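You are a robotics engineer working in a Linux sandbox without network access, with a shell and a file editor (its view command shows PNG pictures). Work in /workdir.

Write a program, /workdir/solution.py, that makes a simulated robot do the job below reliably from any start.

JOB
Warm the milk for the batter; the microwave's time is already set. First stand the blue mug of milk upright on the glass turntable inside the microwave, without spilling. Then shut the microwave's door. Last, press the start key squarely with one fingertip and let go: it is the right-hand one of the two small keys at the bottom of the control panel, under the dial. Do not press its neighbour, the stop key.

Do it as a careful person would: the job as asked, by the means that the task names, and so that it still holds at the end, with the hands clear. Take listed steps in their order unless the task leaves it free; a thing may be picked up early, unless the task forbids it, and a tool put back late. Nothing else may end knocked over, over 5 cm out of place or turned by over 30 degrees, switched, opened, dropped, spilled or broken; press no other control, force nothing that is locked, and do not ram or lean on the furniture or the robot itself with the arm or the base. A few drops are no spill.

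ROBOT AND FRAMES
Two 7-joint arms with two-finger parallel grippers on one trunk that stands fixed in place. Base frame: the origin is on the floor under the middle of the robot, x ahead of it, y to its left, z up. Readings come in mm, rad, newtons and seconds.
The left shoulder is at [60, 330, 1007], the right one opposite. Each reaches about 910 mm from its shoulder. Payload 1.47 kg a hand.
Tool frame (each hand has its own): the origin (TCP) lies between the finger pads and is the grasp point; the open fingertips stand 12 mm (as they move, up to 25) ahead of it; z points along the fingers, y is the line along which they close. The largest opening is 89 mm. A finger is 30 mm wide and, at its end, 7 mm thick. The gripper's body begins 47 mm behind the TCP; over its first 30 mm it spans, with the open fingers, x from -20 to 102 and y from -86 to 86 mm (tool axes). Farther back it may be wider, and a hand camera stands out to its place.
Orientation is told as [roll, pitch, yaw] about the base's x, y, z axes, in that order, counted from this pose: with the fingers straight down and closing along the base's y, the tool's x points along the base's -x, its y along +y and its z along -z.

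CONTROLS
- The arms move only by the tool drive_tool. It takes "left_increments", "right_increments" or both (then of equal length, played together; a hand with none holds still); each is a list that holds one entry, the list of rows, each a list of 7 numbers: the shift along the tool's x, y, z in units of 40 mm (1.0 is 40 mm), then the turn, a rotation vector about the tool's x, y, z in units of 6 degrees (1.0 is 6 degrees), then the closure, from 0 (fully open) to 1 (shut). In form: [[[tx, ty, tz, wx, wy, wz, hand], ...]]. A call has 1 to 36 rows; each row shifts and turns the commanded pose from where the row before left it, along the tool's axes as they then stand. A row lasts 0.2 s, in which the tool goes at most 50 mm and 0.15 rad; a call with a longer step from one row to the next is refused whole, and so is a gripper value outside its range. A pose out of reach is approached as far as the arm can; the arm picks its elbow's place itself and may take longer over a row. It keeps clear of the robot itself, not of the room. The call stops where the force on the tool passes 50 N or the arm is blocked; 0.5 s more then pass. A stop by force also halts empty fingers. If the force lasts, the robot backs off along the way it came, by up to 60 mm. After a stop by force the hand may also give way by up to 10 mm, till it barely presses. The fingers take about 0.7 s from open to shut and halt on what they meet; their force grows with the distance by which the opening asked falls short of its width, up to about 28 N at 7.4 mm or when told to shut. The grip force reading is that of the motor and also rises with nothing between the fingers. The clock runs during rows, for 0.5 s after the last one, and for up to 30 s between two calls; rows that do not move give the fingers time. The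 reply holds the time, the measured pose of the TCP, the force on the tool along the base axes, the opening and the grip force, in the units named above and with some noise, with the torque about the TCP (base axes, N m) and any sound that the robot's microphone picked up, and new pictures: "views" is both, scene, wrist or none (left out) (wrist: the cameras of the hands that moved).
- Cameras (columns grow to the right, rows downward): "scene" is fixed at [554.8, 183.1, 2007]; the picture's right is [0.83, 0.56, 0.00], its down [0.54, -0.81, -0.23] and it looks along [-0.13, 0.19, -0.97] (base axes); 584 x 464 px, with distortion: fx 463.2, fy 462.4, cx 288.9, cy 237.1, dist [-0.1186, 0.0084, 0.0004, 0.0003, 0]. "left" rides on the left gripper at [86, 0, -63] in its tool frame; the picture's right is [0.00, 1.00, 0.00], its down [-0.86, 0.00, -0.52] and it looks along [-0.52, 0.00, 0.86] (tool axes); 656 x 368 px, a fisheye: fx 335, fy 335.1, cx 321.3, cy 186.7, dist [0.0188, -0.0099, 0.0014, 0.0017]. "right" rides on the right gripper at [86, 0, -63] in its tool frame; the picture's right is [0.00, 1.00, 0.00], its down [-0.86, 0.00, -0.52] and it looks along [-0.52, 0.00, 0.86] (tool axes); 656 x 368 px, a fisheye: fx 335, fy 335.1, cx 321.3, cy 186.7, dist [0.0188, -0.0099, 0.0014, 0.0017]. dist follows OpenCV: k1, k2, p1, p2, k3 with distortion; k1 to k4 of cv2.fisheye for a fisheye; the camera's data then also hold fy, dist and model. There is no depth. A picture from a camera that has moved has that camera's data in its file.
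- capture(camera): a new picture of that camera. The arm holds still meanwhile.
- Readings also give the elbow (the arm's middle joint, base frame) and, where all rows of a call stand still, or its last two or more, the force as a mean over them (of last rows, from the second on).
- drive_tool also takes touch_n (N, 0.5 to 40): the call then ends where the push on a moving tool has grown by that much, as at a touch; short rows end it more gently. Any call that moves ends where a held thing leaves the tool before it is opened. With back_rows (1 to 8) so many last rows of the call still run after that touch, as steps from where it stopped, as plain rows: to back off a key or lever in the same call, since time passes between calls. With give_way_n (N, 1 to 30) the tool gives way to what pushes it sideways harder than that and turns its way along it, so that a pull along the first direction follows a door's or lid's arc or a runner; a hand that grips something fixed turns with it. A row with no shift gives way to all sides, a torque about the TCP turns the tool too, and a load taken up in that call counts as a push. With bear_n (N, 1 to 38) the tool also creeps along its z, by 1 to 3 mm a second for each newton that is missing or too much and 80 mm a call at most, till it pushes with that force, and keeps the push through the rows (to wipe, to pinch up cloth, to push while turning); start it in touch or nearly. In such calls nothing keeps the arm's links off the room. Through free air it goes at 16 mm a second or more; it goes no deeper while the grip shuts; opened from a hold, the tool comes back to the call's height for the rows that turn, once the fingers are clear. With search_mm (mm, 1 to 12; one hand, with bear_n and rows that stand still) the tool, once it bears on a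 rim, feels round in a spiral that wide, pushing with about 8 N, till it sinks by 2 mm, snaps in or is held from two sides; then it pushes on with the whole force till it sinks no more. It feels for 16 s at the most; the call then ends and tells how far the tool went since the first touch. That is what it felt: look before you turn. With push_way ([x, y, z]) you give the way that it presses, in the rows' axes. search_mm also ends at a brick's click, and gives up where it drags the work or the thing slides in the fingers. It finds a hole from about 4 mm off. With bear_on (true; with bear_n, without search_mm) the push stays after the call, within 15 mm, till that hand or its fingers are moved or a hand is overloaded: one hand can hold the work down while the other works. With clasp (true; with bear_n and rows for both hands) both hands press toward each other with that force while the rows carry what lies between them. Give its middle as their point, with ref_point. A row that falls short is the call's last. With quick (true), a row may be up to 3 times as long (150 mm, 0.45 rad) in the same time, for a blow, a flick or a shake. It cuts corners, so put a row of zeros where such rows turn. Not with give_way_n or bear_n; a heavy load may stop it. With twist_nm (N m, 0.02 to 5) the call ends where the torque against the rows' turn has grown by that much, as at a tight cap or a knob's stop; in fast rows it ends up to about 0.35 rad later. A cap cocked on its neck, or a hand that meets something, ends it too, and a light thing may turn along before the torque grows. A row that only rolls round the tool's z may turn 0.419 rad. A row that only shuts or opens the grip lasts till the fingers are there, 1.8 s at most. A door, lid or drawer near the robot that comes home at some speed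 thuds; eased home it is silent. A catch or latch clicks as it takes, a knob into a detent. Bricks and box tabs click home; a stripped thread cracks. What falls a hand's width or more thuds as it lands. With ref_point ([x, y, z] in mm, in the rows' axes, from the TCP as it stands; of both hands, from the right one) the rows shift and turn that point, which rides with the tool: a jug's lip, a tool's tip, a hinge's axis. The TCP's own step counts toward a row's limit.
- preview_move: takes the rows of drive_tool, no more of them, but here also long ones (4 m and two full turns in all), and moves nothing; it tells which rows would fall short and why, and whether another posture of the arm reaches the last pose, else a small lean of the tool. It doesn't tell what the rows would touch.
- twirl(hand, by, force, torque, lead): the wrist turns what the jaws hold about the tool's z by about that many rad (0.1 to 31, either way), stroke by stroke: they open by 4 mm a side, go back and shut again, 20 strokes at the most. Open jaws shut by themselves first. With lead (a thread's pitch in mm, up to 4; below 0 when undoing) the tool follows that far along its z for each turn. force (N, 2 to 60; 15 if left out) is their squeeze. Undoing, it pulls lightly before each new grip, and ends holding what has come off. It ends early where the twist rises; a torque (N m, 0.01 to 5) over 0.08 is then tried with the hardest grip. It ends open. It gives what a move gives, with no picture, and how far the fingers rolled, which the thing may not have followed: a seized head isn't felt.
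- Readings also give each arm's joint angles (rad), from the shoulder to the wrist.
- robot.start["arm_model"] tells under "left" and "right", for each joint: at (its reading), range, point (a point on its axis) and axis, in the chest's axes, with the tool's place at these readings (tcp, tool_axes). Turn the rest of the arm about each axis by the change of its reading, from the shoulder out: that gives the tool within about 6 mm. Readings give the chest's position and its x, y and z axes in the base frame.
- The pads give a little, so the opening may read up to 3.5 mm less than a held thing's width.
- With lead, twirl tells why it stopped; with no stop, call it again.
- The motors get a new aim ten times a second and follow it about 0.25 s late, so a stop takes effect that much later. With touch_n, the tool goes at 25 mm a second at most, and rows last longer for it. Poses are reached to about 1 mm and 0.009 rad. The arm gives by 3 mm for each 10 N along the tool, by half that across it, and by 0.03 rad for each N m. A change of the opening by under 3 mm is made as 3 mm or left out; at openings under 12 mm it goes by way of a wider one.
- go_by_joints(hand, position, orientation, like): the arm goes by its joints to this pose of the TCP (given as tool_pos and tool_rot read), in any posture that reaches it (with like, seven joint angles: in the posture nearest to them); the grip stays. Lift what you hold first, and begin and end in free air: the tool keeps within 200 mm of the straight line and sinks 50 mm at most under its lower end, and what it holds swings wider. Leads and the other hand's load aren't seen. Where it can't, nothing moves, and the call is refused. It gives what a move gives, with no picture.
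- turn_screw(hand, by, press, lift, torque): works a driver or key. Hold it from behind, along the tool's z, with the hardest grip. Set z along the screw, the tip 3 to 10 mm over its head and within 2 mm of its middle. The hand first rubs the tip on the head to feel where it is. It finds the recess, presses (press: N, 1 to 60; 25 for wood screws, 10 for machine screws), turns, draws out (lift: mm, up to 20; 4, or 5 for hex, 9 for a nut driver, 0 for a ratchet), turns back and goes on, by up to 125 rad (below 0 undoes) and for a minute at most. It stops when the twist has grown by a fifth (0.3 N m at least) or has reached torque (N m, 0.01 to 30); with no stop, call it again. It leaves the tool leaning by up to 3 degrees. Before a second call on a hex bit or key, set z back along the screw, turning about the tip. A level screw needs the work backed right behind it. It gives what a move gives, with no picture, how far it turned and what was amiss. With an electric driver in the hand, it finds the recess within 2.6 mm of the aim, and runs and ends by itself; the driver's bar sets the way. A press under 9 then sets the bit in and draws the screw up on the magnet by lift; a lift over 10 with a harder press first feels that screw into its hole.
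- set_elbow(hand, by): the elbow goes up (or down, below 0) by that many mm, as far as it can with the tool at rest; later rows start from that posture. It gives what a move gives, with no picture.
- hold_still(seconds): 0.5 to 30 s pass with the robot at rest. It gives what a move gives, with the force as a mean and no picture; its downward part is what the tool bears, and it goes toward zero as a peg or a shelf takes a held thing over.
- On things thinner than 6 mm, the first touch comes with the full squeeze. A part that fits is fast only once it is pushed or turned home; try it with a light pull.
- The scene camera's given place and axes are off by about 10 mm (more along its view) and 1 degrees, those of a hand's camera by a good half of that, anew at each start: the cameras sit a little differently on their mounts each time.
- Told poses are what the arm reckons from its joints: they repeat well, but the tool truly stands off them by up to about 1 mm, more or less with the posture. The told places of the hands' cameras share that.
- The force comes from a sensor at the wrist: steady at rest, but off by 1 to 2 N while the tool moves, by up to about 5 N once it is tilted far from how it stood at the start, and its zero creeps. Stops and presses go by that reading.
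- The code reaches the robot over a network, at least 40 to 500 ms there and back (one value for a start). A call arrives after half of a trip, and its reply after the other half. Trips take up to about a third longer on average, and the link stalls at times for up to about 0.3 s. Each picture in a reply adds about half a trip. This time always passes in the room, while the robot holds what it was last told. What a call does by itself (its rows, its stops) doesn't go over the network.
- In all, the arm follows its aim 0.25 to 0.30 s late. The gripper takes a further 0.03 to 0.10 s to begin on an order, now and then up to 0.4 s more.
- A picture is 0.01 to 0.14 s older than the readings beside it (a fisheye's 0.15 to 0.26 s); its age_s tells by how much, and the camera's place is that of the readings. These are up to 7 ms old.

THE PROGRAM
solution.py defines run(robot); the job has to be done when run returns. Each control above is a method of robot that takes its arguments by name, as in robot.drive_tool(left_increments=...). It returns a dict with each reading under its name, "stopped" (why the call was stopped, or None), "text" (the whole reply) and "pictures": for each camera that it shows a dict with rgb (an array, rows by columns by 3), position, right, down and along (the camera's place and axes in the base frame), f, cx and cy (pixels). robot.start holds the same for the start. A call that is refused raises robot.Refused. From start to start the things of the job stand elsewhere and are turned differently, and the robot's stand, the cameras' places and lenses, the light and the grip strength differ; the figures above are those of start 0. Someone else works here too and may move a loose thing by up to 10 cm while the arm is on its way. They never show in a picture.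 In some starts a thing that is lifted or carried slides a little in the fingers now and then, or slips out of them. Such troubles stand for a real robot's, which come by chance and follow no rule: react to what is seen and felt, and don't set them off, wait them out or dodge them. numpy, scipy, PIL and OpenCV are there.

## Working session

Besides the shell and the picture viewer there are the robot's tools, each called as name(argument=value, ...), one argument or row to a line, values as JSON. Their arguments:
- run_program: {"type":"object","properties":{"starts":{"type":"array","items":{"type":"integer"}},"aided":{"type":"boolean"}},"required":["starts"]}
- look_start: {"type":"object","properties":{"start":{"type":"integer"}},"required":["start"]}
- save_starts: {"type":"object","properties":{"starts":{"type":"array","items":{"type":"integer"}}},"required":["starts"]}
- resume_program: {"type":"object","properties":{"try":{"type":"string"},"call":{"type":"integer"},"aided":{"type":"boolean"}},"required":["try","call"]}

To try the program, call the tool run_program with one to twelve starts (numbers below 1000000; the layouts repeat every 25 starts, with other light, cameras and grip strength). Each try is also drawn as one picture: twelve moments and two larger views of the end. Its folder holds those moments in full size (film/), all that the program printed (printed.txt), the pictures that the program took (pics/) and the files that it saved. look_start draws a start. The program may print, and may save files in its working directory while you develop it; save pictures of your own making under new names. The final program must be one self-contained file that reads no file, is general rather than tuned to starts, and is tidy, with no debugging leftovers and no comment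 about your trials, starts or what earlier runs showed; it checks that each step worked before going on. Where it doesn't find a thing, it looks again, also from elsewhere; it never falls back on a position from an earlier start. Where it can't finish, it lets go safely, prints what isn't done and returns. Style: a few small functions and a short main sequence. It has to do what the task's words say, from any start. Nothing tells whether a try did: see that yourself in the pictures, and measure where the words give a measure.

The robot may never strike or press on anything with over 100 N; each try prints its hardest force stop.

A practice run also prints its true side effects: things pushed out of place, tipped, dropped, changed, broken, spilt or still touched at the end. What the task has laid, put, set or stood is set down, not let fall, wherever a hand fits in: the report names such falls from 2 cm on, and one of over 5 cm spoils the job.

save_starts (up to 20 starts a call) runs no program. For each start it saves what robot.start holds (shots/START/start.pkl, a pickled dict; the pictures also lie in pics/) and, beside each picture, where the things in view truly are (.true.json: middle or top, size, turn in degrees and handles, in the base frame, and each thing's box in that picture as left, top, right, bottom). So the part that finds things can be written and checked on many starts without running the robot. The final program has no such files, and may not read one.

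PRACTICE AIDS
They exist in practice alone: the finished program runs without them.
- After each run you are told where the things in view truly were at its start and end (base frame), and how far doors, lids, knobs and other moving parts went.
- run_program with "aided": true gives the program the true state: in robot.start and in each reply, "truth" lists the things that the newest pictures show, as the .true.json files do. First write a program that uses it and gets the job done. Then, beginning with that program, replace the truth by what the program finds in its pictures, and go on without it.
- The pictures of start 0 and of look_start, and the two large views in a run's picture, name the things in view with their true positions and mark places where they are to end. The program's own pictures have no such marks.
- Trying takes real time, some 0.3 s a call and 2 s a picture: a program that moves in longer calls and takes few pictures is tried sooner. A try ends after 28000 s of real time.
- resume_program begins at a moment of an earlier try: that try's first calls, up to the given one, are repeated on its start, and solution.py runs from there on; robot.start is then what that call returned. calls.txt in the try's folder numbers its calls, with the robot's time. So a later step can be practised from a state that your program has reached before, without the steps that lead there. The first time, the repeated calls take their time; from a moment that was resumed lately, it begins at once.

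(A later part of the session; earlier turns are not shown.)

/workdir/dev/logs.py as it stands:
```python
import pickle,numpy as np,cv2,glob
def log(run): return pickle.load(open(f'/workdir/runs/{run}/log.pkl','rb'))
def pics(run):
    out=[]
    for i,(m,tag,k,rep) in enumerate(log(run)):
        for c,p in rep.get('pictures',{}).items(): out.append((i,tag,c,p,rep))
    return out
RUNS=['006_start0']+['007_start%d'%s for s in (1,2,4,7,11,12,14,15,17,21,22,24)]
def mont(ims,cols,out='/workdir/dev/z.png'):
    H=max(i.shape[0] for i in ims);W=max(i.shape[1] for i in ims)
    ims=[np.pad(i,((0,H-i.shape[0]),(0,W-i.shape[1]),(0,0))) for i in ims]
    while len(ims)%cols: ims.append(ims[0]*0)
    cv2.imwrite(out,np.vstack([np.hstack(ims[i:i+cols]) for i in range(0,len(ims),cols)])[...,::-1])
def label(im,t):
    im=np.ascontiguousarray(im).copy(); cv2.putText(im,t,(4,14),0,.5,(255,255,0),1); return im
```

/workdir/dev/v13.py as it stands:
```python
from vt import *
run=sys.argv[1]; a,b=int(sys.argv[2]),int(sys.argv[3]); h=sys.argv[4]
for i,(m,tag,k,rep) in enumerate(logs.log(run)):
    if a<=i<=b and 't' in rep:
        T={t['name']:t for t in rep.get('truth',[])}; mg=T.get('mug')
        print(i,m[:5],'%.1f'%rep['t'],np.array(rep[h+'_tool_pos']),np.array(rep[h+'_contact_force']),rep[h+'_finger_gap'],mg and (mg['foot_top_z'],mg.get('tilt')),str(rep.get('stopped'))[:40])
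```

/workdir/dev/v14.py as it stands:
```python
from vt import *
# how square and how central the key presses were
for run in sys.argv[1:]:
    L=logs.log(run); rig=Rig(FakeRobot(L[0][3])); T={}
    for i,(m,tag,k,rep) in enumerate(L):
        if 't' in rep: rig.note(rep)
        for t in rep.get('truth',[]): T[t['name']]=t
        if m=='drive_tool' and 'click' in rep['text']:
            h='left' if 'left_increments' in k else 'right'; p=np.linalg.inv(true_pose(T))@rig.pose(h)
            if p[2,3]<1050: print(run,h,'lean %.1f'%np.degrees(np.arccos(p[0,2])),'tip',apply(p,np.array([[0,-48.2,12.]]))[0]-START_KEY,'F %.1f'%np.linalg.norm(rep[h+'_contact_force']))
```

run_program(
  starts=[113,115,116,118,119,120,121,123,3,117,104,110],
  aided=true,
)

```text
start 113: the program ran to its end; ended at 287 s after 127 calls; force stops 0; side effects: none; picture: runs/015_start113/film.png
truly, at the start (base frame, mm): mug middle [676.0, -133.0, 957.0], turned 6.0 degrees; microwave plate top [947.0, 136.0, 962.0], turned -87.0 degrees; microwave door middle [555.0, 330.0, 1061.0], turned to 100.0 degrees (shut 0.0, open 100.0); microwave start button middle [764.0, -132.0, 959.0], slid to -0.0 (shut 0.0, open 2.0); microwave stop button middle [761.0, -88.0, 959.0], slid to -0.0 (shut 0.0, open 2.0)
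truly, at the end (base frame, mm): mug middle [935.0, 127.0, 1009.0], turned 9.0 degrees; microwave door middle [766.0, 135.0, 1061.0], turned to -0.0 degrees (shut 0.0, open 100.0); microwave start button middle [764.0, -132.0, 959.0], slid to -0.0 (shut 0.0, open 2.0); microwave stop button middle [761.0, -88.0, 959.0], slid to -0.0 (shut 0.0, open 2.0); microwave time dial middle [754.0, -110.0, 1067.0], turned to 30.0 degrees (shut 0.0, open 330.0); stand mixer beater middle [896.0, -394.0, 1036.0], turned to -0.0 degrees (shut 0.0, open 180.0); mixer bowl middle [897.0, -413.0, 1026.0], turned -87.0 degrees; stand mixer head middle [977.0, -390.0, 1196.0], turned to -0.0 degrees (shut 0.0, open 50.0)
truly, parts that move: microwave door turns from 0 (shut) to 100 (open) degrees: 100 at the start, -0 to 100 on the way, -0 at the end; microwave start button slides from 0 (shut) to 2 (open) mm: -0 at the start, -0 to 1.3 on the way, -0 at the end; microwave stop button slides from 0 (shut) to 2 (open) mm: -0 at the start, -0 to -0 on the way, -0 at the end; microwave time dial turns from 0 (shut) to 330 (open) degrees: 30 at the start, 30 to 30 on the way, 30 at the end; microwave turntable turns from 0 (shut) to 90 (open) degrees: 0 at the start, 0 to 144.5 on the way, 144.5 at the end; stand mixer beater turns from 0 (shut) to 180 (open) degrees: -0 at the start, -0 to -0 on the way, -0 at the end; top kitchen unit drawer slides from 0 (shut) to 475 (open) mm: 0 at the start, 0 to 0 on the way, 0 at the end; stand mixer head turns from 0 (shut) to 50 (open) degrees: -0 at the start, -0 to -0 on the way, -0 at the end

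start 115: the program ran to its end; ended at 413 s after 176 calls; force stops 0; side effects: none; picture: runs/015_start115/film.png
truly, at the start (base frame, mm): mug middle [372.0, -508.0, 957.0], turned 17.0 degrees; microwave plate top [761.0, -523.0, 962.0], turned -135.0 degrees; microwave door middle [640.0, -103.0, 1061.0], turned to 100.0 degrees (shut 0.0, open 100.0); microwave start button middle [439.0, -568.0, 959.0], slid to -0.0 (shut 0.0, open 2.0); microwave stop button middle [470.0, -537.0, 959.0], slid to -0.0 (shut 0.0, open 2.0); microwave time dial middle [448.0, -546.0, 1067.0], turned to 30.0 degrees (shut 0.0, open 330.0); stand mixer beater middle [334.0, -843.0, 1036.0], turned to -0.0 degrees (shut 0.0, open 180.0); mixer bowl middle [321.0, -856.0, 1026.0], turned -135.0 degrees; stand mixer head middle [391.0, -900.0, 1196.0], turned to -0.0 degrees (shut 0.0, open 50.0)
truly, at the end (base frame, mm): mug middle [781.0, -513.0, 1009.0], turned 14.0 degrees; microwave plate top [761.0, -523.0, 962.0], turned -102.0 degrees; microwave door middle [638.0, -390.0, 1061.0], turned to -0.0 degrees (shut 0.0, open 100.0); microwave start button middle [439.0, -568.0, 959.0], slid to -0.0 (shut 0.0, open 2.0); microwave stop button middle [470.0, -537.0, 959.0], slid to -0.0 (shut 0.0, open 2.0); microwave time dial middle [448.0, -546.0, 1067.0], turned to 30.0 degrees (shut 0.0, open 330.0); stand mixer beater middle [334.0, -843.0, 1036.0], turned to -0.0 degrees (shut 0.0, open 180.0); mixer bowl middle [321.0, -856.0, 1026.0], turned -135.0 degrees; microwave turntable middle [761.0, -523.0, 958.0], turned to 392.7 degrees (shut 0.0, open 90.0); stand mixer head middle [391.0, -900.0, 1196.0], turned to -0.0 degrees (shut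 0.0, open 50.0)
truly, parts that move: microwave door turns from 0 (shut) to 100 (open) degrees: 100 at the start, -0 to 100 on the way, -0 at the end; microwave start button slides from 0 (shut) to 2 (open) mm: -0 at the start, -0 to 1.5 on the way, -0 at the end; microwave stop button slides from 0 (shut) to 2 (open) mm: -0 at the start, -0 to -0 on the way, -0 at the end; microwave time dial turns from 0 (shut) to 330 (open) degrees: 30 at the start, 30 to 30 on the way, 30 at the end; stand mixer beater turns from 0 (shut) to 180 (open) degrees: -0 at the start, -0 to -0 on the way, -0 at the end; stand mixer head turns from 0 (shut) to 50 (open) degrees: -0 at the start, -0 to -0 on the way, -0 at the end; top kitchen unit drawer slides from 0 (shut) to 475 (open) mm: 0 at the start, 0 to 0 on the way, 0 at the end; microwave turntable turns from 0 (shut) to 90 (open) degrees: 0 at the start, 0 to 392.7 on the way, 392.7 at the end

start 116: the program ran to its end; ended at 350 s after 138 calls; force stops 0; side effects: none; picture: runs/015_start116/film.png
truly, at the start (base frame, mm): mug middle [200.0, -753.0, 957.0], turned 48.0 degrees; microwave plate top [687.0, -701.0, 962.0], turned -141.0 degrees; microwave door middle [615.0, -270.0, 1061.0], turned to 100.0 degrees (shut 0.0, open 100.0); microwave start button middle [362.0, -709.0, 959.0], slid to -0.0 (shut 0.0, open 2.0); microwave stop button middle [397.0, -682.0, 959.0], slid to -0.0 (shut 0.0, open 2.0); microwave time dial middle [374.0, -688.0, 1067.0], turned to 30.0 degrees (shut 0.0, open 330.0); stand mixer beater middle [227.0, -970.0, 1036.0], turned to -0.0 degrees (shut 0.0, open 180.0); mixer bowl middle [212.0, -982.0, 1026.0], turned -141.0 degrees
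truly, at the end (base frame, mm): mug middle [677.0, -692.0, 1009.0], turned 58.0 degrees; microwave plate top [687.0, -701.0, 962.0], turned -90.0 degrees; microwave door middle [581.0, -555.0, 1061.0], turned to -0.0 degrees (shut 0.0, open 100.0); microwave start button middle [362.0, -709.0, 959.0], slid to -0.0 (shut 0.0, open 2.0); microwave stop button middle [397.0, -682.0, 959.0], slid to -0.0 (shut 0.0, open 2.0); microwave time dial middle [374.0, -688.0, 1067.0], turned to 30.0 degrees (shut 0.0, open 330.0); stand mixer beater middle [227.0, -970.0, 1036.0], turned to -0.0 degrees (shut 0.0, open 180.0); mixer bowl middle [212.0, -982.0, 1026.0], turned -141.0 degrees; stand mixer head middle [277.0, -1033.0, 1196.0], turned to -0.0 degrees (shut 0.0, open 50.0); microwave turntable middle [687.0, -701.0, 958.0], turned to 411.5 degrees (shut 0.0, open 90.0)
truly, parts that move: microwave door turns from 0 (shut) to 100 (open) degrees: 100 at the start, -0 to 100 on the way, -0 at the end; microwave start button slides from 0 (shut) to 2 (open) mm: -0 at the start, -0 to 1.6 on the way, -0 at the end; microwave stop button slides from 0 (shut) to 2 (open) mm: -0 at the start, -0 to -0 on the way, -0 at the end; microwave time dial turns from 0 (shut) to 330 (open) degrees: 30 at the start, 30 to 30 on the way, 30 at the end; stand mixer beater turns from 0 (shut) to 180 (open) degrees: -0 at the start, -0 to -0 on the way, -0 at the end; stand mixer head turns from 0 (shut) to 50 (open) degrees: -0 at the start, -0 to -0 on the way, -0 at the end; top kitchen unit drawer slides from 0 (shut) to 475 (open) mm: 0 at the start, 0 to 0 on the way, 0 at the end; second kitchen unit drawer slides from 0 (shut) to 475 (open) mm: 0 at the start, 0 to 0 on the way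, 0 at the end

start 118: the program ran to its end; ended at 396 s after 162 calls; force stops 0; side effects: none; picture: runs/015_start118/film.png
truly, at the start (base frame, mm): mug middle [725.0, -248.0, 957.0], turned -159.0 degrees; microwave plate top [940.0, 212.0, 962.0], turned -84.0 degrees; microwave door middle [538.0, 382.0, 1061.0], turned to 100.0 degrees (shut 0.0, open 100.0); microwave start button middle [773.0, -66.0, 959.0], slid to -0.0 (shut 0.0, open 2.0); microwave stop button middle [768.0, -23.0, 959.0], slid to -0.0 (shut 0.0, open 2.0)
truly, at the end (base frame, mm): mug middle [954.0, 206.0, 1009.0], turned 10.0 degrees; microwave door middle [760.0, 201.0, 1061.0], turned to -0.0 degrees (shut 0.0, open 100.0); microwave start button middle [773.0, -66.0, 959.0], slid to -0.0 (shut 0.0, open 2.0); microwave stop button middle [768.0, -23.0, 959.0], slid to -0.0 (shut 0.0, open 2.0); microwave time dial middle [762.0, -45.0, 1067.0], turned to 30.0 degrees (shut 0.0, open 330.0); stand mixer beater middle [921.0, -321.0, 1036.0], turned to -0.0 degrees (shut 0.0, open 180.0); mixer bowl middle [923.0, -339.0, 1026.0], turned -84.0 degrees; stand mixer head middle [1001.0, -312.0, 1196.0], turned to -0.0 degrees (shut 0.0, open 50.0)
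truly, parts that move: microwave door turns from 0 (shut) to 100 (open) degrees: 100 at the start, -0 to 100 on the way, -0 at the end; microwave start button slides from 0 (shut) to 2 (open) mm: -0 at the start, -0 to 1.9 on the way, -0 at the end; microwave stop button slides from 0 (shut) to 2 (open) mm: -0 at the start, -0 to -0 on the way, -0 at the end; microwave time dial turns from 0 (shut) to 330 (open) degrees: 30 at the start, 30 to 30 on the way, 30 at the end; stand mixer beater turns from 0 (shut) to 180 (open) degrees: -0 at the start, -0 to -0 on the way, -0 at the end; stand mixer head turns from 0 (shut) to 50 (open) degrees: -0 at the start, -0 to -0 on the way, -0 at the end; top kitchen unit drawer slides from 0 (shut) to 475 (open) mm: 0 at the start, 0 to 0 on the way, 0 at the end; second kitchen unit drawer slides from 0 (shut) to 475 (open) mm: 0 at the start, 0 to 0 on the way, 0 at the end

start 119: the program ran to its end; ended at 374 s after 165 calls; force stops 0; side effects: none; picture: runs/015_start119/film.png
truly, at the start (base frame, mm): mug middle [487.0, 69.0, 957.0], turned 148.0 degrees; microwave plate top [775.0, 174.0, 962.0], turned -94.0 degrees; microwave door middle [410.0, 415.0, 1061.0], turned to 100.0 degrees (shut 0.0, open 100.0); microwave start button middle [560.0, -69.0, 959.0], slid to -0.0 (shut 0.0, open 2.0); microwave stop button middle [563.0, -25.0, 959.0], slid to -0.0 (shut 0.0, open 2.0); microwave time dial middle [553.0, -46.0, 1067.0], turned to 30.0 degrees (shut 0.0, open 330.0)
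truly, at the end (base frame, mm): mug middle [783.0, 185.0, 1009.0], turned 75.0 degrees; microwave door middle [596.0, 196.0, 1061.0], turned to -0.0 degrees (shut 0.0, open 100.0); microwave start button middle [560.0, -69.0, 959.0], slid to -0.0 (shut 0.0, open 2.0); microwave stop button middle [563.0, -25.0, 959.0], slid to -0.0 (shut 0.0, open 2.0); microwave time dial middle [553.0, -46.0, 1067.0], turned to 30.0 degrees (shut 0.0, open 330.0); stand mixer beater middle [659.0, -346.0, 1036.0], turned to -0.0 degrees (shut 0.0, open 180.0); mixer bowl middle [658.0, -364.0, 1026.0], turned -94.0 degrees; stand mixer head middle [740.0, -352.0, 1196.0], turned to -0.0 degrees (shut 0.0, open 50.0); microwave turntable middle [775.0, 174.0, 958.0], turned to 402.6 degrees (shut 0.0, open 90.0)
truly, parts that move: microwave door turns from 0 (shut) to 100 (open) degrees: 100 at the start, -0 to 100 on the way, -0 at the end; microwave start button slides from 0 (shut) to 2 (open) mm: -0 at the start, -0 to 2 on the way, -0 at the end; microwave stop button slides from 0 (shut) to 2 (open) mm: -0 at the start, -0 to -0 on the way, -0 at the end; microwave time dial turns from 0 (shut) to 330 (open) degrees: 30 at the start, 30 to 30 on the way, 30 at the end; stand mixer beater turns from 0 (shut) to 180 (open) degrees: -0 at the start, -0 to -0 on the way, -0 at the end; microwave turntable turns from 0 (shut) to 90 (open) degrees: 0 at the start, 0 to 402.6 on the way, 402.6 at the end; stand mixer head turns from 0 (shut) to 50 (open) degrees: -0 at the start, -0 to -0 on the way, -0 at the end; top kitchen unit drawer slides from 0 (shut) to 475 (open) mm: 0 at the start, 0 to 0 on the way, 0 at the end

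start 120: the program ran to its end; ended at 304 s after 131 calls; force stops 0; side effects: none; picture: runs/015_start120/film.png
truly, at the start (base frame, mm): mug middle [408.0, -610.0, 957.0], turned 47.0 degrees; microwave plate top [790.0, -621.0, 962.0], turned -138.0 degrees; microwave door middle [693.0, -196.0, 1061.0], turned to 100.0 degrees (shut 0.0, open 100.0); microwave start button middle [467.0, -649.0, 959.0], slid to -0.0 (shut 0.0, open 2.0); microwave stop button middle [499.0, -619.0, 959.0], slid to -0.0 (shut 0.0, open 2.0)
truly, at the end (base frame, mm): mug middle [787.0, -594.0, 1009.0], turned 68.0 degrees; microwave plate top [790.0, -621.0, 962.0], turned -95.0 degrees; microwave door middle [675.0, -482.0, 1061.0], turned to -0.0 degrees (shut 0.0, open 100.0); microwave start button middle [467.0, -649.0, 959.0], slid to -0.0 (shut 0.0, open 2.0); microwave stop button middle [499.0, -619.0, 959.0], slid to -0.0 (shut 0.0, open 2.0); microwave time dial middle [477.0, -628.0, 1067.0], turned to 30.0 degrees (shut 0.0, open 330.0); stand mixer beater middle [347.0, -918.0, 1036.0], turned to -0.0 degrees (shut 0.0, open 180.0); mixer bowl middle [333.0, -930.0, 1026.0], turned -138.0 degrees; microwave turntable middle [790.0, -621.0, 958.0], turned to 402.6 degrees (shut 0.0, open 90.0); stand mixer head middle [401.0, -977.0, 1196.0], turned to -0.0 degrees (shut 0.0, open 50.0)
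truly, parts that move: microwave door turns from 0 (shut) to 100 (open) degrees: 100 at the start, -0 to 100 on the way, -0 at the end; microwave start button slides from 0 (shut) to 2 (open) mm: -0 at the start, -0 to 2 on the way, -0 at the end; microwave stop button slides from 0 (shut) to 2 (open) mm: -0 at the start, -0 to -0 on the way, -0 at the end; microwave time dial turns from 0 (shut) to 330 (open) degrees: 30 at the start, 30 to 30 on the way, 30 at the end; stand mixer beater turns from 0 (shut) to 180 (open) degrees: -0 at the start, -0 to -0 on the way, -0 at the end; stand mixer head turns from 0 (shut) to 50 (open) degrees: -0 at the start, -0 to -0 on the way, -0 at the end; top kitchen unit drawer slides from 0 (shut) to 475 (open) mm: 0 at the start, 0 to 0 on the way, 0 at the end; microwave turntable turns from 0 (shut) to 90 (open) degrees: 0 at the start, 0 to 402.6 on the way, 402.6 at the end

start 121: the program ran to its end; ended at 418 s after 179 calls; force stops 0; side effects: none; picture: runs/015_start121/film.png
truly, at the start (base frame, mm): mug middle [736.0, -160.0, 957.0], turned 174.0 degrees; microwave plate top [966.0, 244.0, 962.0], turned -84.0 degrees; microwave door middle [564.0, 415.0, 1061.0], turned to 100.0 degrees (shut 0.0, open 100.0); microwave start button middle [798.0, -34.0, 959.0], slid to -0.0 (shut 0.0, open 2.0); microwave stop button middle [793.0, 10.0, 959.0], slid to -0.0 (shut 0.0, open 2.0)
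truly, at the end (base frame, mm): mug middle [961.0, 219.0, 1009.0], turned -29.0 degrees; microwave door middle [786.0, 233.0, 1061.0], turned to -0.0 degrees (shut 0.0, open 100.0); microwave start button middle [798.0, -34.0, 959.0], slid to -0.0 (shut 0.0, open 2.0); microwave stop button middle [793.0, 10.0, 959.0], slid to -0.0 (shut 0.0, open 2.0); microwave time dial middle [787.0, -13.0, 1067.0], turned to 30.0 degrees (shut 0.0, open 330.0); stand mixer beater middle [945.0, -289.0, 1036.0], turned to -0.0 degrees (shut 0.0, open 180.0); mixer bowl middle [947.0, -307.0, 1026.0], turned -84.0 degrees
truly, parts that move: microwave door turns from 0 (shut) to 100 (open) degrees: 100 at the start, -0 to 100 on the way, -0 at the end; microwave start button slides from 0 (shut) to 2 (open) mm: -0 at the start, -0 to 1.4 on the way, -0 at the end; microwave stop button slides from 0 (shut) to 2 (open) mm: -0 at the start, -0 to -0 on the way, -0 at the end; microwave time dial turns from 0 (shut) to 330 (open) degrees: 30 at the start, 30 to 30 on the way, 30 at the end; stand mixer beater turns from 0 (shut) to 180 (open) degrees: -0 at the start, -0 to -0 on the way, -0 at the end; stand mixer head turns from 0 (shut) to 50 (open) degrees: -0 at the start, -0 to -0 on the way, -0 at the end; top kitchen unit drawer slides from 0 (shut) to 475 (open) mm: 0 at the start, 0 to 0 on the way, 0 at the end; second kitchen unit drawer slides from 0 (shut) to 475 (open) mm: 0 at the start, 0 to 0 on the way, 0 at the end

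start 123: the program ran to its end; ended at 377 s after 159 calls; force stops 0; side effects: none; picture: runs/015_start123/film.png
truly, at the start (base frame, mm): mug middle [648.0, -394.0, 957.0], turned -5.0 degrees; microwave plate top [906.0, 152.0, 962.0], turned -90.0 degrees; microwave door middle [525.0, 367.0, 1061.0], turned to 100.0 degrees (shut 0.0, open 100.0); microwave start button middle [709.0, -105.0, 959.0], slid to -0.0 (shut 0.0, open 2.0); microwave stop button middle [709.0, -61.0, 959.0], slid to -0.0 (shut 0.0, open 2.0)
truly, at the end (base frame, mm): mug middle [918.0, 173.0, 1009.0], turned 38.0 degrees; microwave plate top [906.0, 152.0, 962.0], turned -73.0 degrees; microwave door middle [725.0, 161.0, 1061.0], turned to -0.0 degrees (shut 0.0, open 100.0); microwave start button middle [709.0, -105.0, 959.0], slid to -0.0 (shut 0.0, open 2.0); microwave stop button middle [709.0, -61.0, 959.0], slid to -0.0 (shut 0.0, open 2.0); microwave time dial middle [700.0, -83.0, 1067.0], turned to 30.0 degrees (shut 0.0, open 330.0); stand mixer beater middle [827.0, -375.0, 1036.0], turned to -0.0 degrees (shut 0.0, open 180.0); mixer bowl middle [826.0, -393.0, 1026.0], turned -90.0 degrees; stand mixer head middle [907.0, -375.0, 1196.0], turned to -0.0 degrees (shut 0.0, open 50.0); microwave turntable middle [906.0, 152.0, 958.0], turned to 376.8 degrees (shut 0.0, open 90.0)
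truly, parts that move: microwave door turns from 0 (shut) to 100 (open) degrees: 100 at the start, -0 to 100 on the way, -0 at the end; microwave start button slides from 0 (shut) to 2 (open) mm: -0 at the start, -0 to 1.1 on the way, -0 at the end; microwave stop button slides from 0 (shut) to 2 (open) mm: -0 at the start, -0 to -0 on the way, -0 at the end; microwave time dial turns from 0 (shut) to 330 (open) degrees: 30 at the start, 30 to 30 on the way, 30 at the end; microwave turntable turns from 0 (shut) to 90 (open) degrees: 0 at the start, 0 to 376.8 on the way, 376.8 at the end; stand mixer beater turns from 0 (shut) to 180 (open) degrees: -0 at the start, -0 to -0 on the way, -0 at the end; stand mixer head turns from 0 (shut) to 50 (open) degrees: -0 at the start, -0 to -0 on the way, -0 at the end; top kitchen unit drawer slides from 0 (shut) to 475 (open) mm: 0 at the start, 0 to 0 on the way, 0 at the end

start 3: the program ran to its end; ended at 356 s after 140 calls; force stops 0; side effects: none; picture: runs/015_start3/film.png
truly, at the start (base frame, mm): mug middle [726.0, -357.0, 957.0], turned -72.0 degrees; microwave plate top [951.0, 144.0, 962.0], turned -86.0 degrees; microwave door middle [557.0, 332.0, 1061.0], turned to 100.0 degrees (shut 0.0, open 100.0); microwave start button middle [772.0, -126.0, 959.0], slid to -0.0 (shut 0.0, open 2.0)
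truly, at the end (base frame, mm): mug middle [948.0, 149.0, 1009.0], turned 16.0 degrees; microwave door middle [771.0, 141.0, 1061.0], turned to -0.0 degrees (shut 0.0, open 100.0); microwave start button middle [772.0, -126.0, 959.0], slid to -0.0 (shut 0.0, open 2.0); microwave stop button middle [769.0, -82.0, 959.0], slid to -0.0 (shut 0.0, open 2.0); microwave time dial middle [761.0, -105.0, 1067.0], turned to 30.0 degrees (shut 0.0, open 330.0); stand mixer beater middle [908.0, -387.0, 1036.0], turned to -0.0 degrees (shut 0.0, open 180.0); mixer bowl middle [909.0, -406.0, 1026.0], turned -86.0 degrees; microwave turntable middle [951.0, 144.0, 958.0], turned to 373.0 degrees (shut 0.0, open 90.0)
truly, parts that move: microwave door turns from 0 (shut) to 100 (open) degrees: 100 at the start, -0 to 100 on the way, -0 at the end; microwave start button slides from 0 (shut) to 2 (open) mm: -0 at the start, -0 to 1.4 on the way, -0 at the end; microwave time dial turns from 0 (shut) to 330 (open) degrees: 30 at the start, 30 to 30 on the way, 30 at the end; microwave stop button slides from 0 (shut) to 2 (open) mm: -0 at the start, -0 to -0 on the way, -0 at the end; stand mixer beater turns from 0 (shut) to 180 (open) degrees: -0 at the start, -0 to -0 on the way, -0 at the end; stand mixer head turns from 0 (shut) to 50 (open) degrees: -0 at the start, -0 to -0 on the way, -0 at the end; stand mixer speed dial turns from 0 (shut) to 120 (open) degrees: 0 at the start, 0 to 0 on the way, 0 at the end; top kitchen unit drawer slides from 0 (shut) to 475 (open) mm: 0 at the start, 0 to 0 on the way, 0 at the end

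start 117: the program ran to its end; ended at 141 s after 71 calls; force stops 0; side effects: none; picture: runs/015_start117/film.png
truly, at the start (base frame, mm): mug middle [417.0, 90.0, 957.0], turned 63.0 degrees; microwave plate top [672.0, 254.0, 962.0], turned -87.0 degrees; microwave door middle [282.0, 450.0, 1061.0], turned to 100.0 degrees (shut 0.0, open 100.0); microwave start button middle [488.0, -13.0, 959.0], slid to -0.0 (shut 0.0, open 2.0); microwave stop button middle [486.0, 31.0, 959.0], slid to -0.0 (shut 0.0, open 2.0); microwave time dial middle [478.0, 9.0, 1067.0], turned to 30.0 degrees (shut 0.0, open 330.0); stand mixer beater middle [618.0, -276.0, 1036.0], turned to -0.0 degrees (shut 0.0, open 180.0); mixer bowl middle [619.0, -294.0, 1026.0], turned -87.0 degrees; stand mixer head middle [699.0, -272.0, 1196.0], turned to -0.0 degrees (shut 0.0, open 50.0); microwave turntable middle [672.0, 254.0, 958.0], turned to 0.0 degrees (shut 0.0, open 90.0)
truly, at the end (base frame, mm): mug middle [669.0, 277.0, 1009.0], turned 65.0 degrees; microwave plate top [672.0, 254.0, 962.0], turned -87.0 degrees; microwave door middle [282.0, 450.0, 1061.0], turned to 100.0 degrees (shut 0.0, open 100.0); microwave start button middle [488.0, -13.0, 959.0], slid to -0.0 (shut 0.0, open 2.0); microwave stop button middle [486.0, 31.0, 959.0], slid to -0.0 (shut 0.0, open 2.0); microwave time dial middle [478.0, 9.0, 1067.0], turned to 30.0 degrees (shut 0.0, open 330.0); microwave turntable middle [672.0, 254.0, 958.0], turned to -0.0 degrees (shut 0.0, open 90.0)
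truly, parts that move: microwave door turns from 0 (shut) to 100 (open) degrees: 100 at the start, 100 to 100 on the way, 100 at the end; microwave start button slides from 0 (shut) to 2 (open) mm: -0 at the start, -0 to -0 on the way, -0 at the end; microwave stop button slides from 0 (shut) to 2 (open) mm: -0 at the start, -0 to -0 on the way, -0 at the end; microwave time dial turns from 0 (shut) to 330 (open) degrees: 30 at the start, 30 to 30 on the way, 30 at the end; stand mixer beater turns from 0 (shut) to 180 (open) degrees: -0 at the start, -0 to -0 on the way, -0 at the end; stand mixer head turns from 0 (shut) to 50 (open) degrees: -0 at the start, -0 to -0 on the way, -0 at the end; microwave turntable turns from 0 (shut) to 90 (open) degrees: 0 at the start, 0 to 0 on the way, -0 at the end
Not done: shutting the door, pressing the start key; the robot's shoulder stands in the door's swing.

start 104: the program ran to its end; ended at 133 s after 62 calls; force stops 0; side effects: none; picture: runs/015_start104/film.png
truly, at the start (base frame, mm): mug middle [366.0, 65.0, 957.0], turned -42.0 degrees; microwave plate top [647.0, 192.0, 962.0], turned -91.0 degrees; microwave door middle [270.0, 413.0, 1061.0], turned to 100.0 degrees (shut 0.0, open 100.0); microwave start button middle [446.0, -62.0, 959.0], slid to -0.0 (shut 0.0, open 2.0); microwave stop button middle [446.0, -18.0, 959.0], slid to -0.0 (shut 0.0, open 2.0); microwave time dial middle [437.0, -40.0, 1067.0], turned to 30.0 degrees (shut 0.0, open 330.0); stand mixer beater middle [559.0, -334.0, 1036.0], turned to -0.0 degrees (shut 0.0, open 180.0); mixer bowl middle [559.0, -352.0, 1026.0], turned -91.0 degrees; stand mixer head middle [640.0, -335.0, 1196.0], turned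 to -0.0 degrees (shut 0.0, open 50.0); microwave turntable middle [647.0, 192.0, 958.0], turned to 0.0 degrees (shut 0.0, open 90.0)
truly, at the end (base frame, mm): mug middle [660.0, 193.0, 1009.0], turned -26.0 degrees; microwave plate top [647.0, 192.0, 962.0], turned -91.0 degrees; microwave door middle [270.0, 413.0, 1061.0], turned to 100.0 degrees (shut 0.0, open 100.0); microwave start button middle [446.0, -62.0, 959.0], slid to -0.0 (shut 0.0, open 2.0); microwave stop button middle [446.0, -18.0, 959.0], slid to -0.0 (shut 0.0, open 2.0); microwave time dial middle [437.0, -40.0, 1067.0], turned to 30.0 degrees (shut 0.0, open 330.0); microwave turntable middle [647.0, 192.0, 958.0], turned to -0.0 degrees (shut 0.0, open 90.0)
truly, parts that move: microwave door turns from 0 (shut) to 100 (open) degrees: 100 at the start, 100 to 100 on the way, 100 at the end; microwave start button slides from 0 (shut) to 2 (open) mm: -0 at the start, -0 to -0 on the way, -0 at the end; microwave stop button slides from 0 (shut) to 2 (open) mm: -0 at the start, -0 to -0 on the way, -0 at the end; microwave time dial turns from 0 (shut) to 330 (open) degrees: 30 at the start, 30 to 30 on the way, 30 at the end; stand mixer beater turns from 0 (shut) to 180 (open) degrees: -0 at the start, -0 to -0 on the way, -0 at the end; stand mixer head turns from 0 (shut) to 50 (open) degrees: -0 at the start, -0 to -0 on the way, -0 at the end; microwave turntable turns from 0 (shut) to 90 (open) degrees: 0 at the start, 0 to 0 on the way, -0 at the end
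Not done: shutting the door, pressing the start key; the robot's shoulder stands in the door's swing.

start 110: the program ran to its end; ended at 351 s after 150 calls; force stops 0; side effects: none; picture: runs/015_start110/film.png
truly, at the start (base frame, mm): mug middle [488.0, 177.0, 957.0], turned -173.0 degrees; microwave plate top [749.0, 305.0, 962.0], turned -84.0 degrees; microwave door middle [349.0, 480.0, 1061.0], turned to 100.0 degrees (shut 0.0, open 100.0); microwave start button middle [579.0, 28.0, 959.0], slid to -0.0 (shut 0.0, open 2.0); microwave stop button middle [575.0, 72.0, 959.0], slid to -0.0 (shut 0.0, open 2.0); microwave time dial middle [568.0, 49.0, 1067.0], turned to 30.0 degrees (shut 0.0, open 330.0)
truly, at the end (base frame, mm): mug middle [760.0, 317.0, 1009.0], turned 24.0 degrees; microwave plate top [749.0, 305.0, 962.0], turned -41.0 degrees; microwave door middle [569.0, 295.0, 1061.0], turned to -0.0 degrees (shut 0.0, open 100.0); microwave start button middle [579.0, 28.0, 959.0], slid to -0.0 (shut 0.0, open 2.0); microwave stop button middle [575.0, 72.0, 959.0], slid to -0.0 (shut 0.0, open 2.0); microwave time dial middle [568.0, 49.0, 1067.0], turned to 30.0 degrees (shut 0.0, open 330.0); stand mixer beater middle [724.0, -228.0, 1036.0], turned to -0.0 degrees (shut 0.0, open 180.0); mixer bowl middle [726.0, -246.0, 1026.0], turned -84.0 degrees; stand mixer head middle [804.0, -219.0, 1196.0], turned to -0.0 degrees (shut 0.0, open 50.0)
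truly, parts that move: microwave door turns from 0 (shut) to 100 (open) degrees: 100 at the start, -0 to 100 on the way, -0 at the end; microwave start button slides from 0 (shut) to 2 (open) mm: -0 at the start, -0 to 2 on the way, -0 at the end; microwave stop button slides from 0 (shut) to 2 (open) mm: -0 at the start, -0 to -0 on the way, -0 at the end; microwave time dial turns from 0 (shut) to 330 (open) degrees: 30 at the start, 30 to 30 on the way, 30 at the end; stand mixer head turns from 0 (shut) to 50 (open) degrees: -0 at the start, -0 to -0 on the way, -0 at the end; stand mixer beater turns from 0 (shut) to 180 (open) degrees: -0 at the start, -0 to -0 on the way, -0 at the end; microwave turntable turns from 0 (shut) to 90 (open) degrees: 0 at the start, 0 to 209.6 on the way, 209.6 at the end; top kitchen unit drawer slides from 0 (shut) to 475 (open) mm: 0 at the start, 0 to 0 on the way, 0 at the end
```

```bash
cd /workdir; cat > dev/brief.sh <<'EOF'
#!/bin/bash
for d in "$@"; do echo -n "== ${d##*start}: "; grep -v " see \|search_mug\|choose None\|find_oven\|end cpu\|heard: click'\]" $d/trace.txt | sed "s/'//g; s/  */ /g; s/ {pitch: \([0-9.]*\).*}/ p\1/" | cut -d' ' -f3- | tail -n +2 | grep -v "inspect_mug True\|aim_at_mug True\|press_key True" | tr '\n' ';' | cut -c1-1100; echo; done
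EOF
chmod +x dev/brief.sh; dev/brief.sh runs/015_*; cd dev; OMP_NUM_THREADS=1 python v14.py $(cd ../runs; ls -d 015_*); grep -h -B1 "inspect_mug" ../runs/015_*/trace.txt | grep search_mug | awk '{print $4}' | sort -n | tr '\n' ' '
```

```text
== 104: plan_carry left 2.24 p0.21;slide_of -0.8 2.6 0.68;slide_of -0.4 0.8 0.59;carry True gap 78.8 load 4.4;set_down z 964.1;

== 110: plan_carry left 1.23 p1.57;carry True gap 78.7 load 4.4;set_down z 910.3;plan_carry left 1.78 p0.28;slide_of -0.6 1.4 0.59;slide_of -0.3 0.5 0.54;carry True gap 78.4 load 5.1;set_down z 961.7;push_door False 45 -> 45.0;push_home True 3.7;push_door True 0 -> 0.0;display_patch 0.860;

== 113: plan_carry left 2.27 p0.14;slide_of 0.0 0.6 0.69;slide_of -0.4 0.6 0.60;carry True gap 77.2 load 4.9;set_down z 963.3;push_door False 45 -> 44.5;push_home True 4.6;push_door True 0 -> 0.0;display_patch 0.943;

== 115: plan_carry right 3.77 p0.32;still_fits NO;aim_at_mug False [ 0.7 -0.7 0. -1.1];plan_carry right 4.08 p0.15;slide_of 0.3 0.3 0.68;slide_of 1.5 1.0 0.67;carry True gap 78.8 load 4.0;set_down z 961.5;push_door False 45 -> 44.5;push_home True 3.2;push_door True 0 -> 0.0;display_patch 0.865;

== 116: plan_carry right 2.74 p0.27;slide_of 0.1 0.3 0.69;slide_of 0.2 0.4 0.66;carry True gap 78.8 load 4.3;set_down z 963.1;still_fits NO;push_door False 45 -> 99.5;push_door False 45 -> 45.0;push_home True 4.6;push_door True 0 -> 0.0;display_patch 0.863;

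== 117: plan_carry left 2.45 p0.19;slide_of 0.6 2.0 0.76;slide_of 0.0 1.9 0.74;carry True gap 77.6 load 4.3;set_down z 961.4;

== 118: plan_carry right 4.11 p0.84;carry True gap 78.0 load 4.3;set_down z 909.6;plan_carry left 1.55 p0.24;slide_of -1.0 0.3 0.64;slide_of -1.3 0.4 0.58;carry True gap 76.8 load 4.0;set_down z 960.9;push_door False 45 -> 45.0;push_home True 5.1;push_door True 0 -> 0.0;display_patch 0.847;

== 119: plan_carry left 1.40 p1.31;carry True gap 77.7 load 3.9;set_down z 910.7;plan_carry left 1.46 p0.28;slide_of -0.8 1.3 0.62;slide_of -0.1 5.2 0.50;carry True gap 77.7 load 4.2;set_down z 961.0;push_door False 45 -> 45.0;push_home True 3.9;push_door True 0 -> 0.0;display_patch 0.942;

== 120: plan_carry right 2.55 p0.25;slide_of 4.3 2.4 0.63;slide_of 5.2 3.3 0.58;carry True gap 76.7 load 3.8;set_down z 968.2;push_door False 45 -> 45.0;push_home True 4.2;push_door True 0 -> 0.0;display_patch 0.947;

== 121: plan_carry right 7.18 p0.73;carry False gap 78.0 load -3.1;set_down z 924.1;plan_carry left 3.73 p0.25;carry False gap 79.2 load -3.6;set_down z 923.4;plan_carry left 2.14 p0.19;slide_of -0.9 0.1 0.56;slide_of -0.8 0.7 0.59;carry True gap 76.8 load 3.9;set_down z 961.5;push_door False 45 -> 44.5;push_home True 4.2;push_door True 0 -> 0.0;display_patch 0.876;

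== 123: plan_carry right 1.01 p0.11;carry True gap 78.0 load 3.8;set_down z 910.6;plan_carry left 1.70 p0.27;slide_of -0.7 0.1 0.59;slide_of -0.4 0.2 0.55;carry True gap 76.3 load 4.2;set_down z 962.3;push_door False 45 -> 45.0;push_home True 3.8;push_door True 0 -> 0.0;display_patch 0.860;

== 3: plan_carry right 0.77 p0.3;carry True gap 78.0 load 3.5;set_down z 909.1;plan_carry left 2.12 p0.2;slide_of 0.3 2.5 0.54;slide_of 0.4 1.6 0.52;carry True gap 78.0 load 4.1;set_down z 963.3;push_door False 45 -> 44.5;push_home True 4.3;push_door True 0 -> 0.0;display_patch 0.859;

015_start110 right lean 4.9 tip [ 1.4 -2.2 -8.2] F 4.7
015_start113 left lean 4.6 tip [-0.8 -5.3 -6.2] F 2.4
015_start115 right lean 4.8 tip [ 0.3 -6.6 -6.6] F 3.3
015_start116 right lean 5.7 tip [ 0.4 -4.5 -9.2] F 1.7
015_start118 right lean 4.7 tip [ 0.8 -1.9 -9.1] F 2.4
015_start119 left lean 4.6 tip [-0.4 -5.6 -7.6] F 3.3
015_start120 right lean 4.5 tip [-0.3 -5.4 -7. ] F 4.3
015_start121 left lean 4.5 tip [-1.2 -4.7 -7.9] F 2.1
015_start123 right lean 4.9 tip [ 0.6 -1.8 -9.7] F 3.9
015_start3 left lean 4.7 tip [-0.2 -5.4 -7.2] F 3.7
0.95 0.98 0.98 0.99 0.99 1.00 1.01 1.01 1.02 1.04 1.05 1.07 1.50 1.51 1.52 1.52 1.55 1.55 1.56 1.60 1.61 1.62 1.62 1.64 1.67 1.68 1.70 1.71 1.73 1.73 1.74 1.77 
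```

View /workdir/runs/015_start117/film.png

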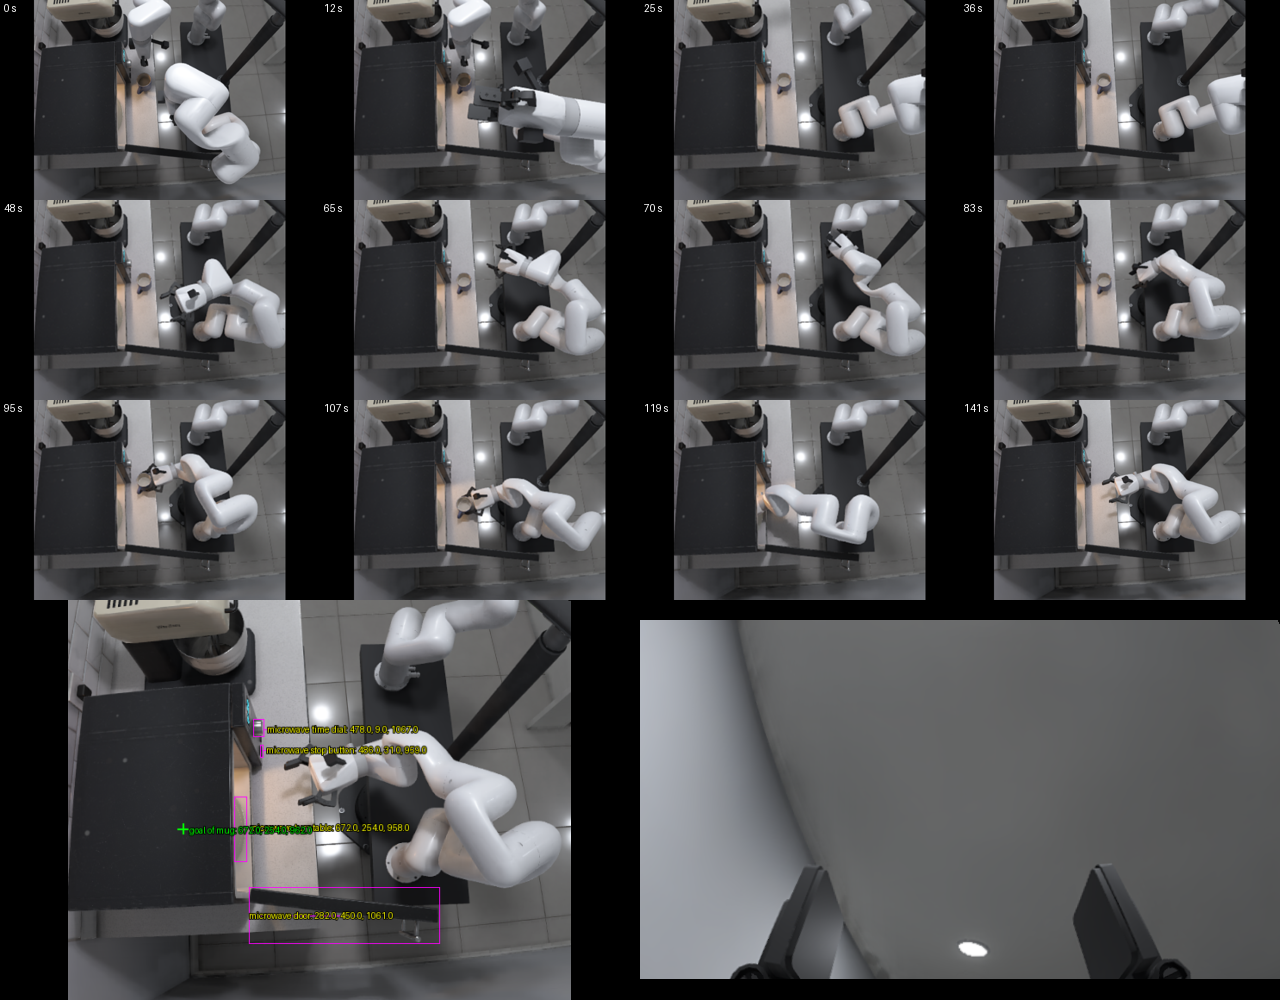

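```bash
cd /workdir/dev; for n in $(grep "carry False" ../runs/015_start121/trace.txt | cut -d' ' -f1); do echo $n; done; set -- $(grep "carry False" ../runs/015_start121/trace.txt | cut -d' ' -f1); OMP_NUM_THREADS=1 python v13.py 015_start121 $(($1-9)) $(($1+4)) right; OMP_NUM_THREADS=1 python v13.py 015_start121 $(($2-9)) $(($2+4)) left;  OMP_NUM_THREADS=1 python -c "
import logs
L=logs.log('015_start121')
for i in range($1-1,$1+2): print(i,[l for l in L[i][3]['text'].split('\n') if not l.startswith(('left_','chest'))])"
```

```text
46
79
37 go_by 85.4 [ 691.1 -127.2 1044.9] [ 0.  -0.3 -0.3] 88.8 ([910.0, 1005.0], 0) None
38 hold_ 86.5 [ 691.3 -127.5 1045.2] [ 0.  -0.3 -0.2] 88.8 ([910.0, 1005.0], 0) None
40 drive 92.2 [ 750.4 -161.1  984.9] [-0.4 -0.1  0.1] 88.8 ([910.0, 1005.0], 0) None
41 hold_ 93.3 [ 750.3 -161.2  985.3] [-0.5 -0.2  0. ] 88.8 ([910.0, 1005.0], 0) None
42 drive 95.0 [ 750.  -160.9  985.4] [ 0.5 -0.1  0.1] 78.0 ([910.0, 1005.0], 0) None
43 drive 97.1 [ 750.4 -160.5  996.5] [ 0.  -0.2 -4.1] 78.0 ([921.0, 1017.0], 0) None
44 hold_ 98.2 [ 750.4 -160.3  996.5] [-0.2 -0.1 -4. ] 78.0 ([921.0, 1017.0], 0) None
45 drive 104.2 [716.3 -70.8 999.3] [-0.9 -2.3  3.3] 78.0 ([910.0, 1005.0], 0) None
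46 hold_ 105.3 [716.3 -70.8 999.3] [-0.9 -2.2  3.1] 78.0 ([910.0, 1005.0], 0) None
47 drive 107.2 [716.1 -70.5 999.3] [ 1.5 -0.6  1. ] 78.0 ([910.0, 1005.0], 0) stopped in row 6 (right hand): the force
48 drive 108.9 [716.2 -70.7 999.2] [0.1 0.  0. ] 88.8 ([910.0, 1005.0], 0) None
49 drive 112.4 [ 670.5  -86.8 1042.7] [0.1 0.2 0.1] 88.8 ([910.0, 1005.0], 0) None
50 drive 114.5 [ 616.   -77.8 1081.2] [ 0.3 -0.1 -0.1] 88.8 ([910.0, 1005.0], 0) None
70 go_by 161.8 [697.5  18.5 998.6] [0.1 0.2 0.5] 88.8 ([910.0, 1005.0], 0) None
71 hold_ 162.9 [697.5  18.4 998.4] [ 0.  -0.1  0.3] 88.8 ([910.0, 1005.0], 0) None
73 drive 168.9 [724.2 -64.6 976.1] [0.2 0.3 0. ] 88.8 ([910.0, 1005.0], 0) None
74 hold_ 170.0 [724.1 -64.5 976.2] [ 0.   0.1 -0.1] 88.8 ([910.0, 1005.0], 0) None
75 drive 171.9 [724.4 -64.3 976.9] [-1.   1.9  2.7] 78.4 ([910.0, 1006.0], 0) None
76 drive 173.9 [725.4 -64.6 986.2] [ 0.1  0.1 -4.1] 78.8 ([910.0, 1005.0], 0) None
77 hold_ 175.1 [725.8 -64.6 987.1] [ 0.3  0.5 -4.1] 78.8 ([911.0, 1006.0], 0) None
78 drive 181.1 [695.4  49.8 989.9] [ 0.1 -2.   3.1] 79.2 ([910.0, 1005.0], 0) None
79 hold_ 182.3 [695.3  50.  989.9] [ 0.1 -1.7  3.5] 79.2 ([910.0, 1005.0], 0) None
80 drive 184.3 [695.3  50.2 989.9] [-0.1 -1.3  1. ] 79.2 ([910.0, 1005.0], 0) stopped in row 7 (left hand): the force 
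81 drive 185.9 [695.3  51.4 989.9] [-0.2  0.3  0.5] 88.8 ([910.0, 1005.0], 0) None
82 drive 189.3 [ 634.8   69.4 1005.6] [0.3 0.7 0.2] 88.8 ([910.0, 1005.0], 0) None
83 drive 192.1 [588.6  50.7 978.3] [0.1 0.  0.3] 88.8 ([910.0, 1005.0], 0) None
45 ['t: 104.2', 'right_tool_pos: [716.3, -70.8, 999.3]', 'right_tool_rot: [-0.006, 0.845, -2.794]', 'right_contact_force: [-0.9, -2.3, 3.3]', 'right_wrist_torque: [-0.05, -0.14, -0.05]', 'right_finger_gap: 78.0', 'right_finger_force: 27.9', 'right_joint angles: [0.227, 0.379, 0.126, 1.861, -0.38, 0.065, 0.342]', 'right_elbow: [211.0, -288.1, 1259.9]', "right joints allow a turn about the tool's z of: [3.84, -4.014]"]
46 ['t: 105.3', 'right_tool_pos: [716.3, -70.8, 999.3]', 'right_tool_rot: [-0.006, 0.845, -2.794]', 'right_contact_force: [-0.9, -2.2, 3.1]', 'right_mean force: [-0.81, -2.19, 3.09]', 'right_wrist_torque: [-0.03, -0.14, -0.05]', 'right_finger_gap: 78.0', 'right_finger_force: 27.8', 'right_joint angles: [0.227, 0.379, 0.126, 1.861, -0.38, 0.063, 0.342]', 'right_elbow: [211.0, -288.1, 1259.9]']
47 ['t: 107.2', 'right_tool_pos: [716.1, -70.5, 999.3]', 'right_tool_rot: [-0.004, 0.846, -2.793]', 'right_contact_force: [1.5, -0.6, 1.0]', 'right_wrist_torque: [0.14, -0.08, -0.01]', 'right_finger_gap: 78.0', 'right_finger_force: 27.5', 'right_joint angles: [0.229, 0.379, 0.124, 1.862, -0.38, 0.059, 0.342]', 'right_elbow: [211.0, -288.1, 1259.9]', "right joints allow a turn about the tool's z of: [3.84, -4.014]", "stopped in row 6 (right hand): the force on the tool changed by as much as was asked; the commanded pose now lies on the row's line, as far along as the tool got"]
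```

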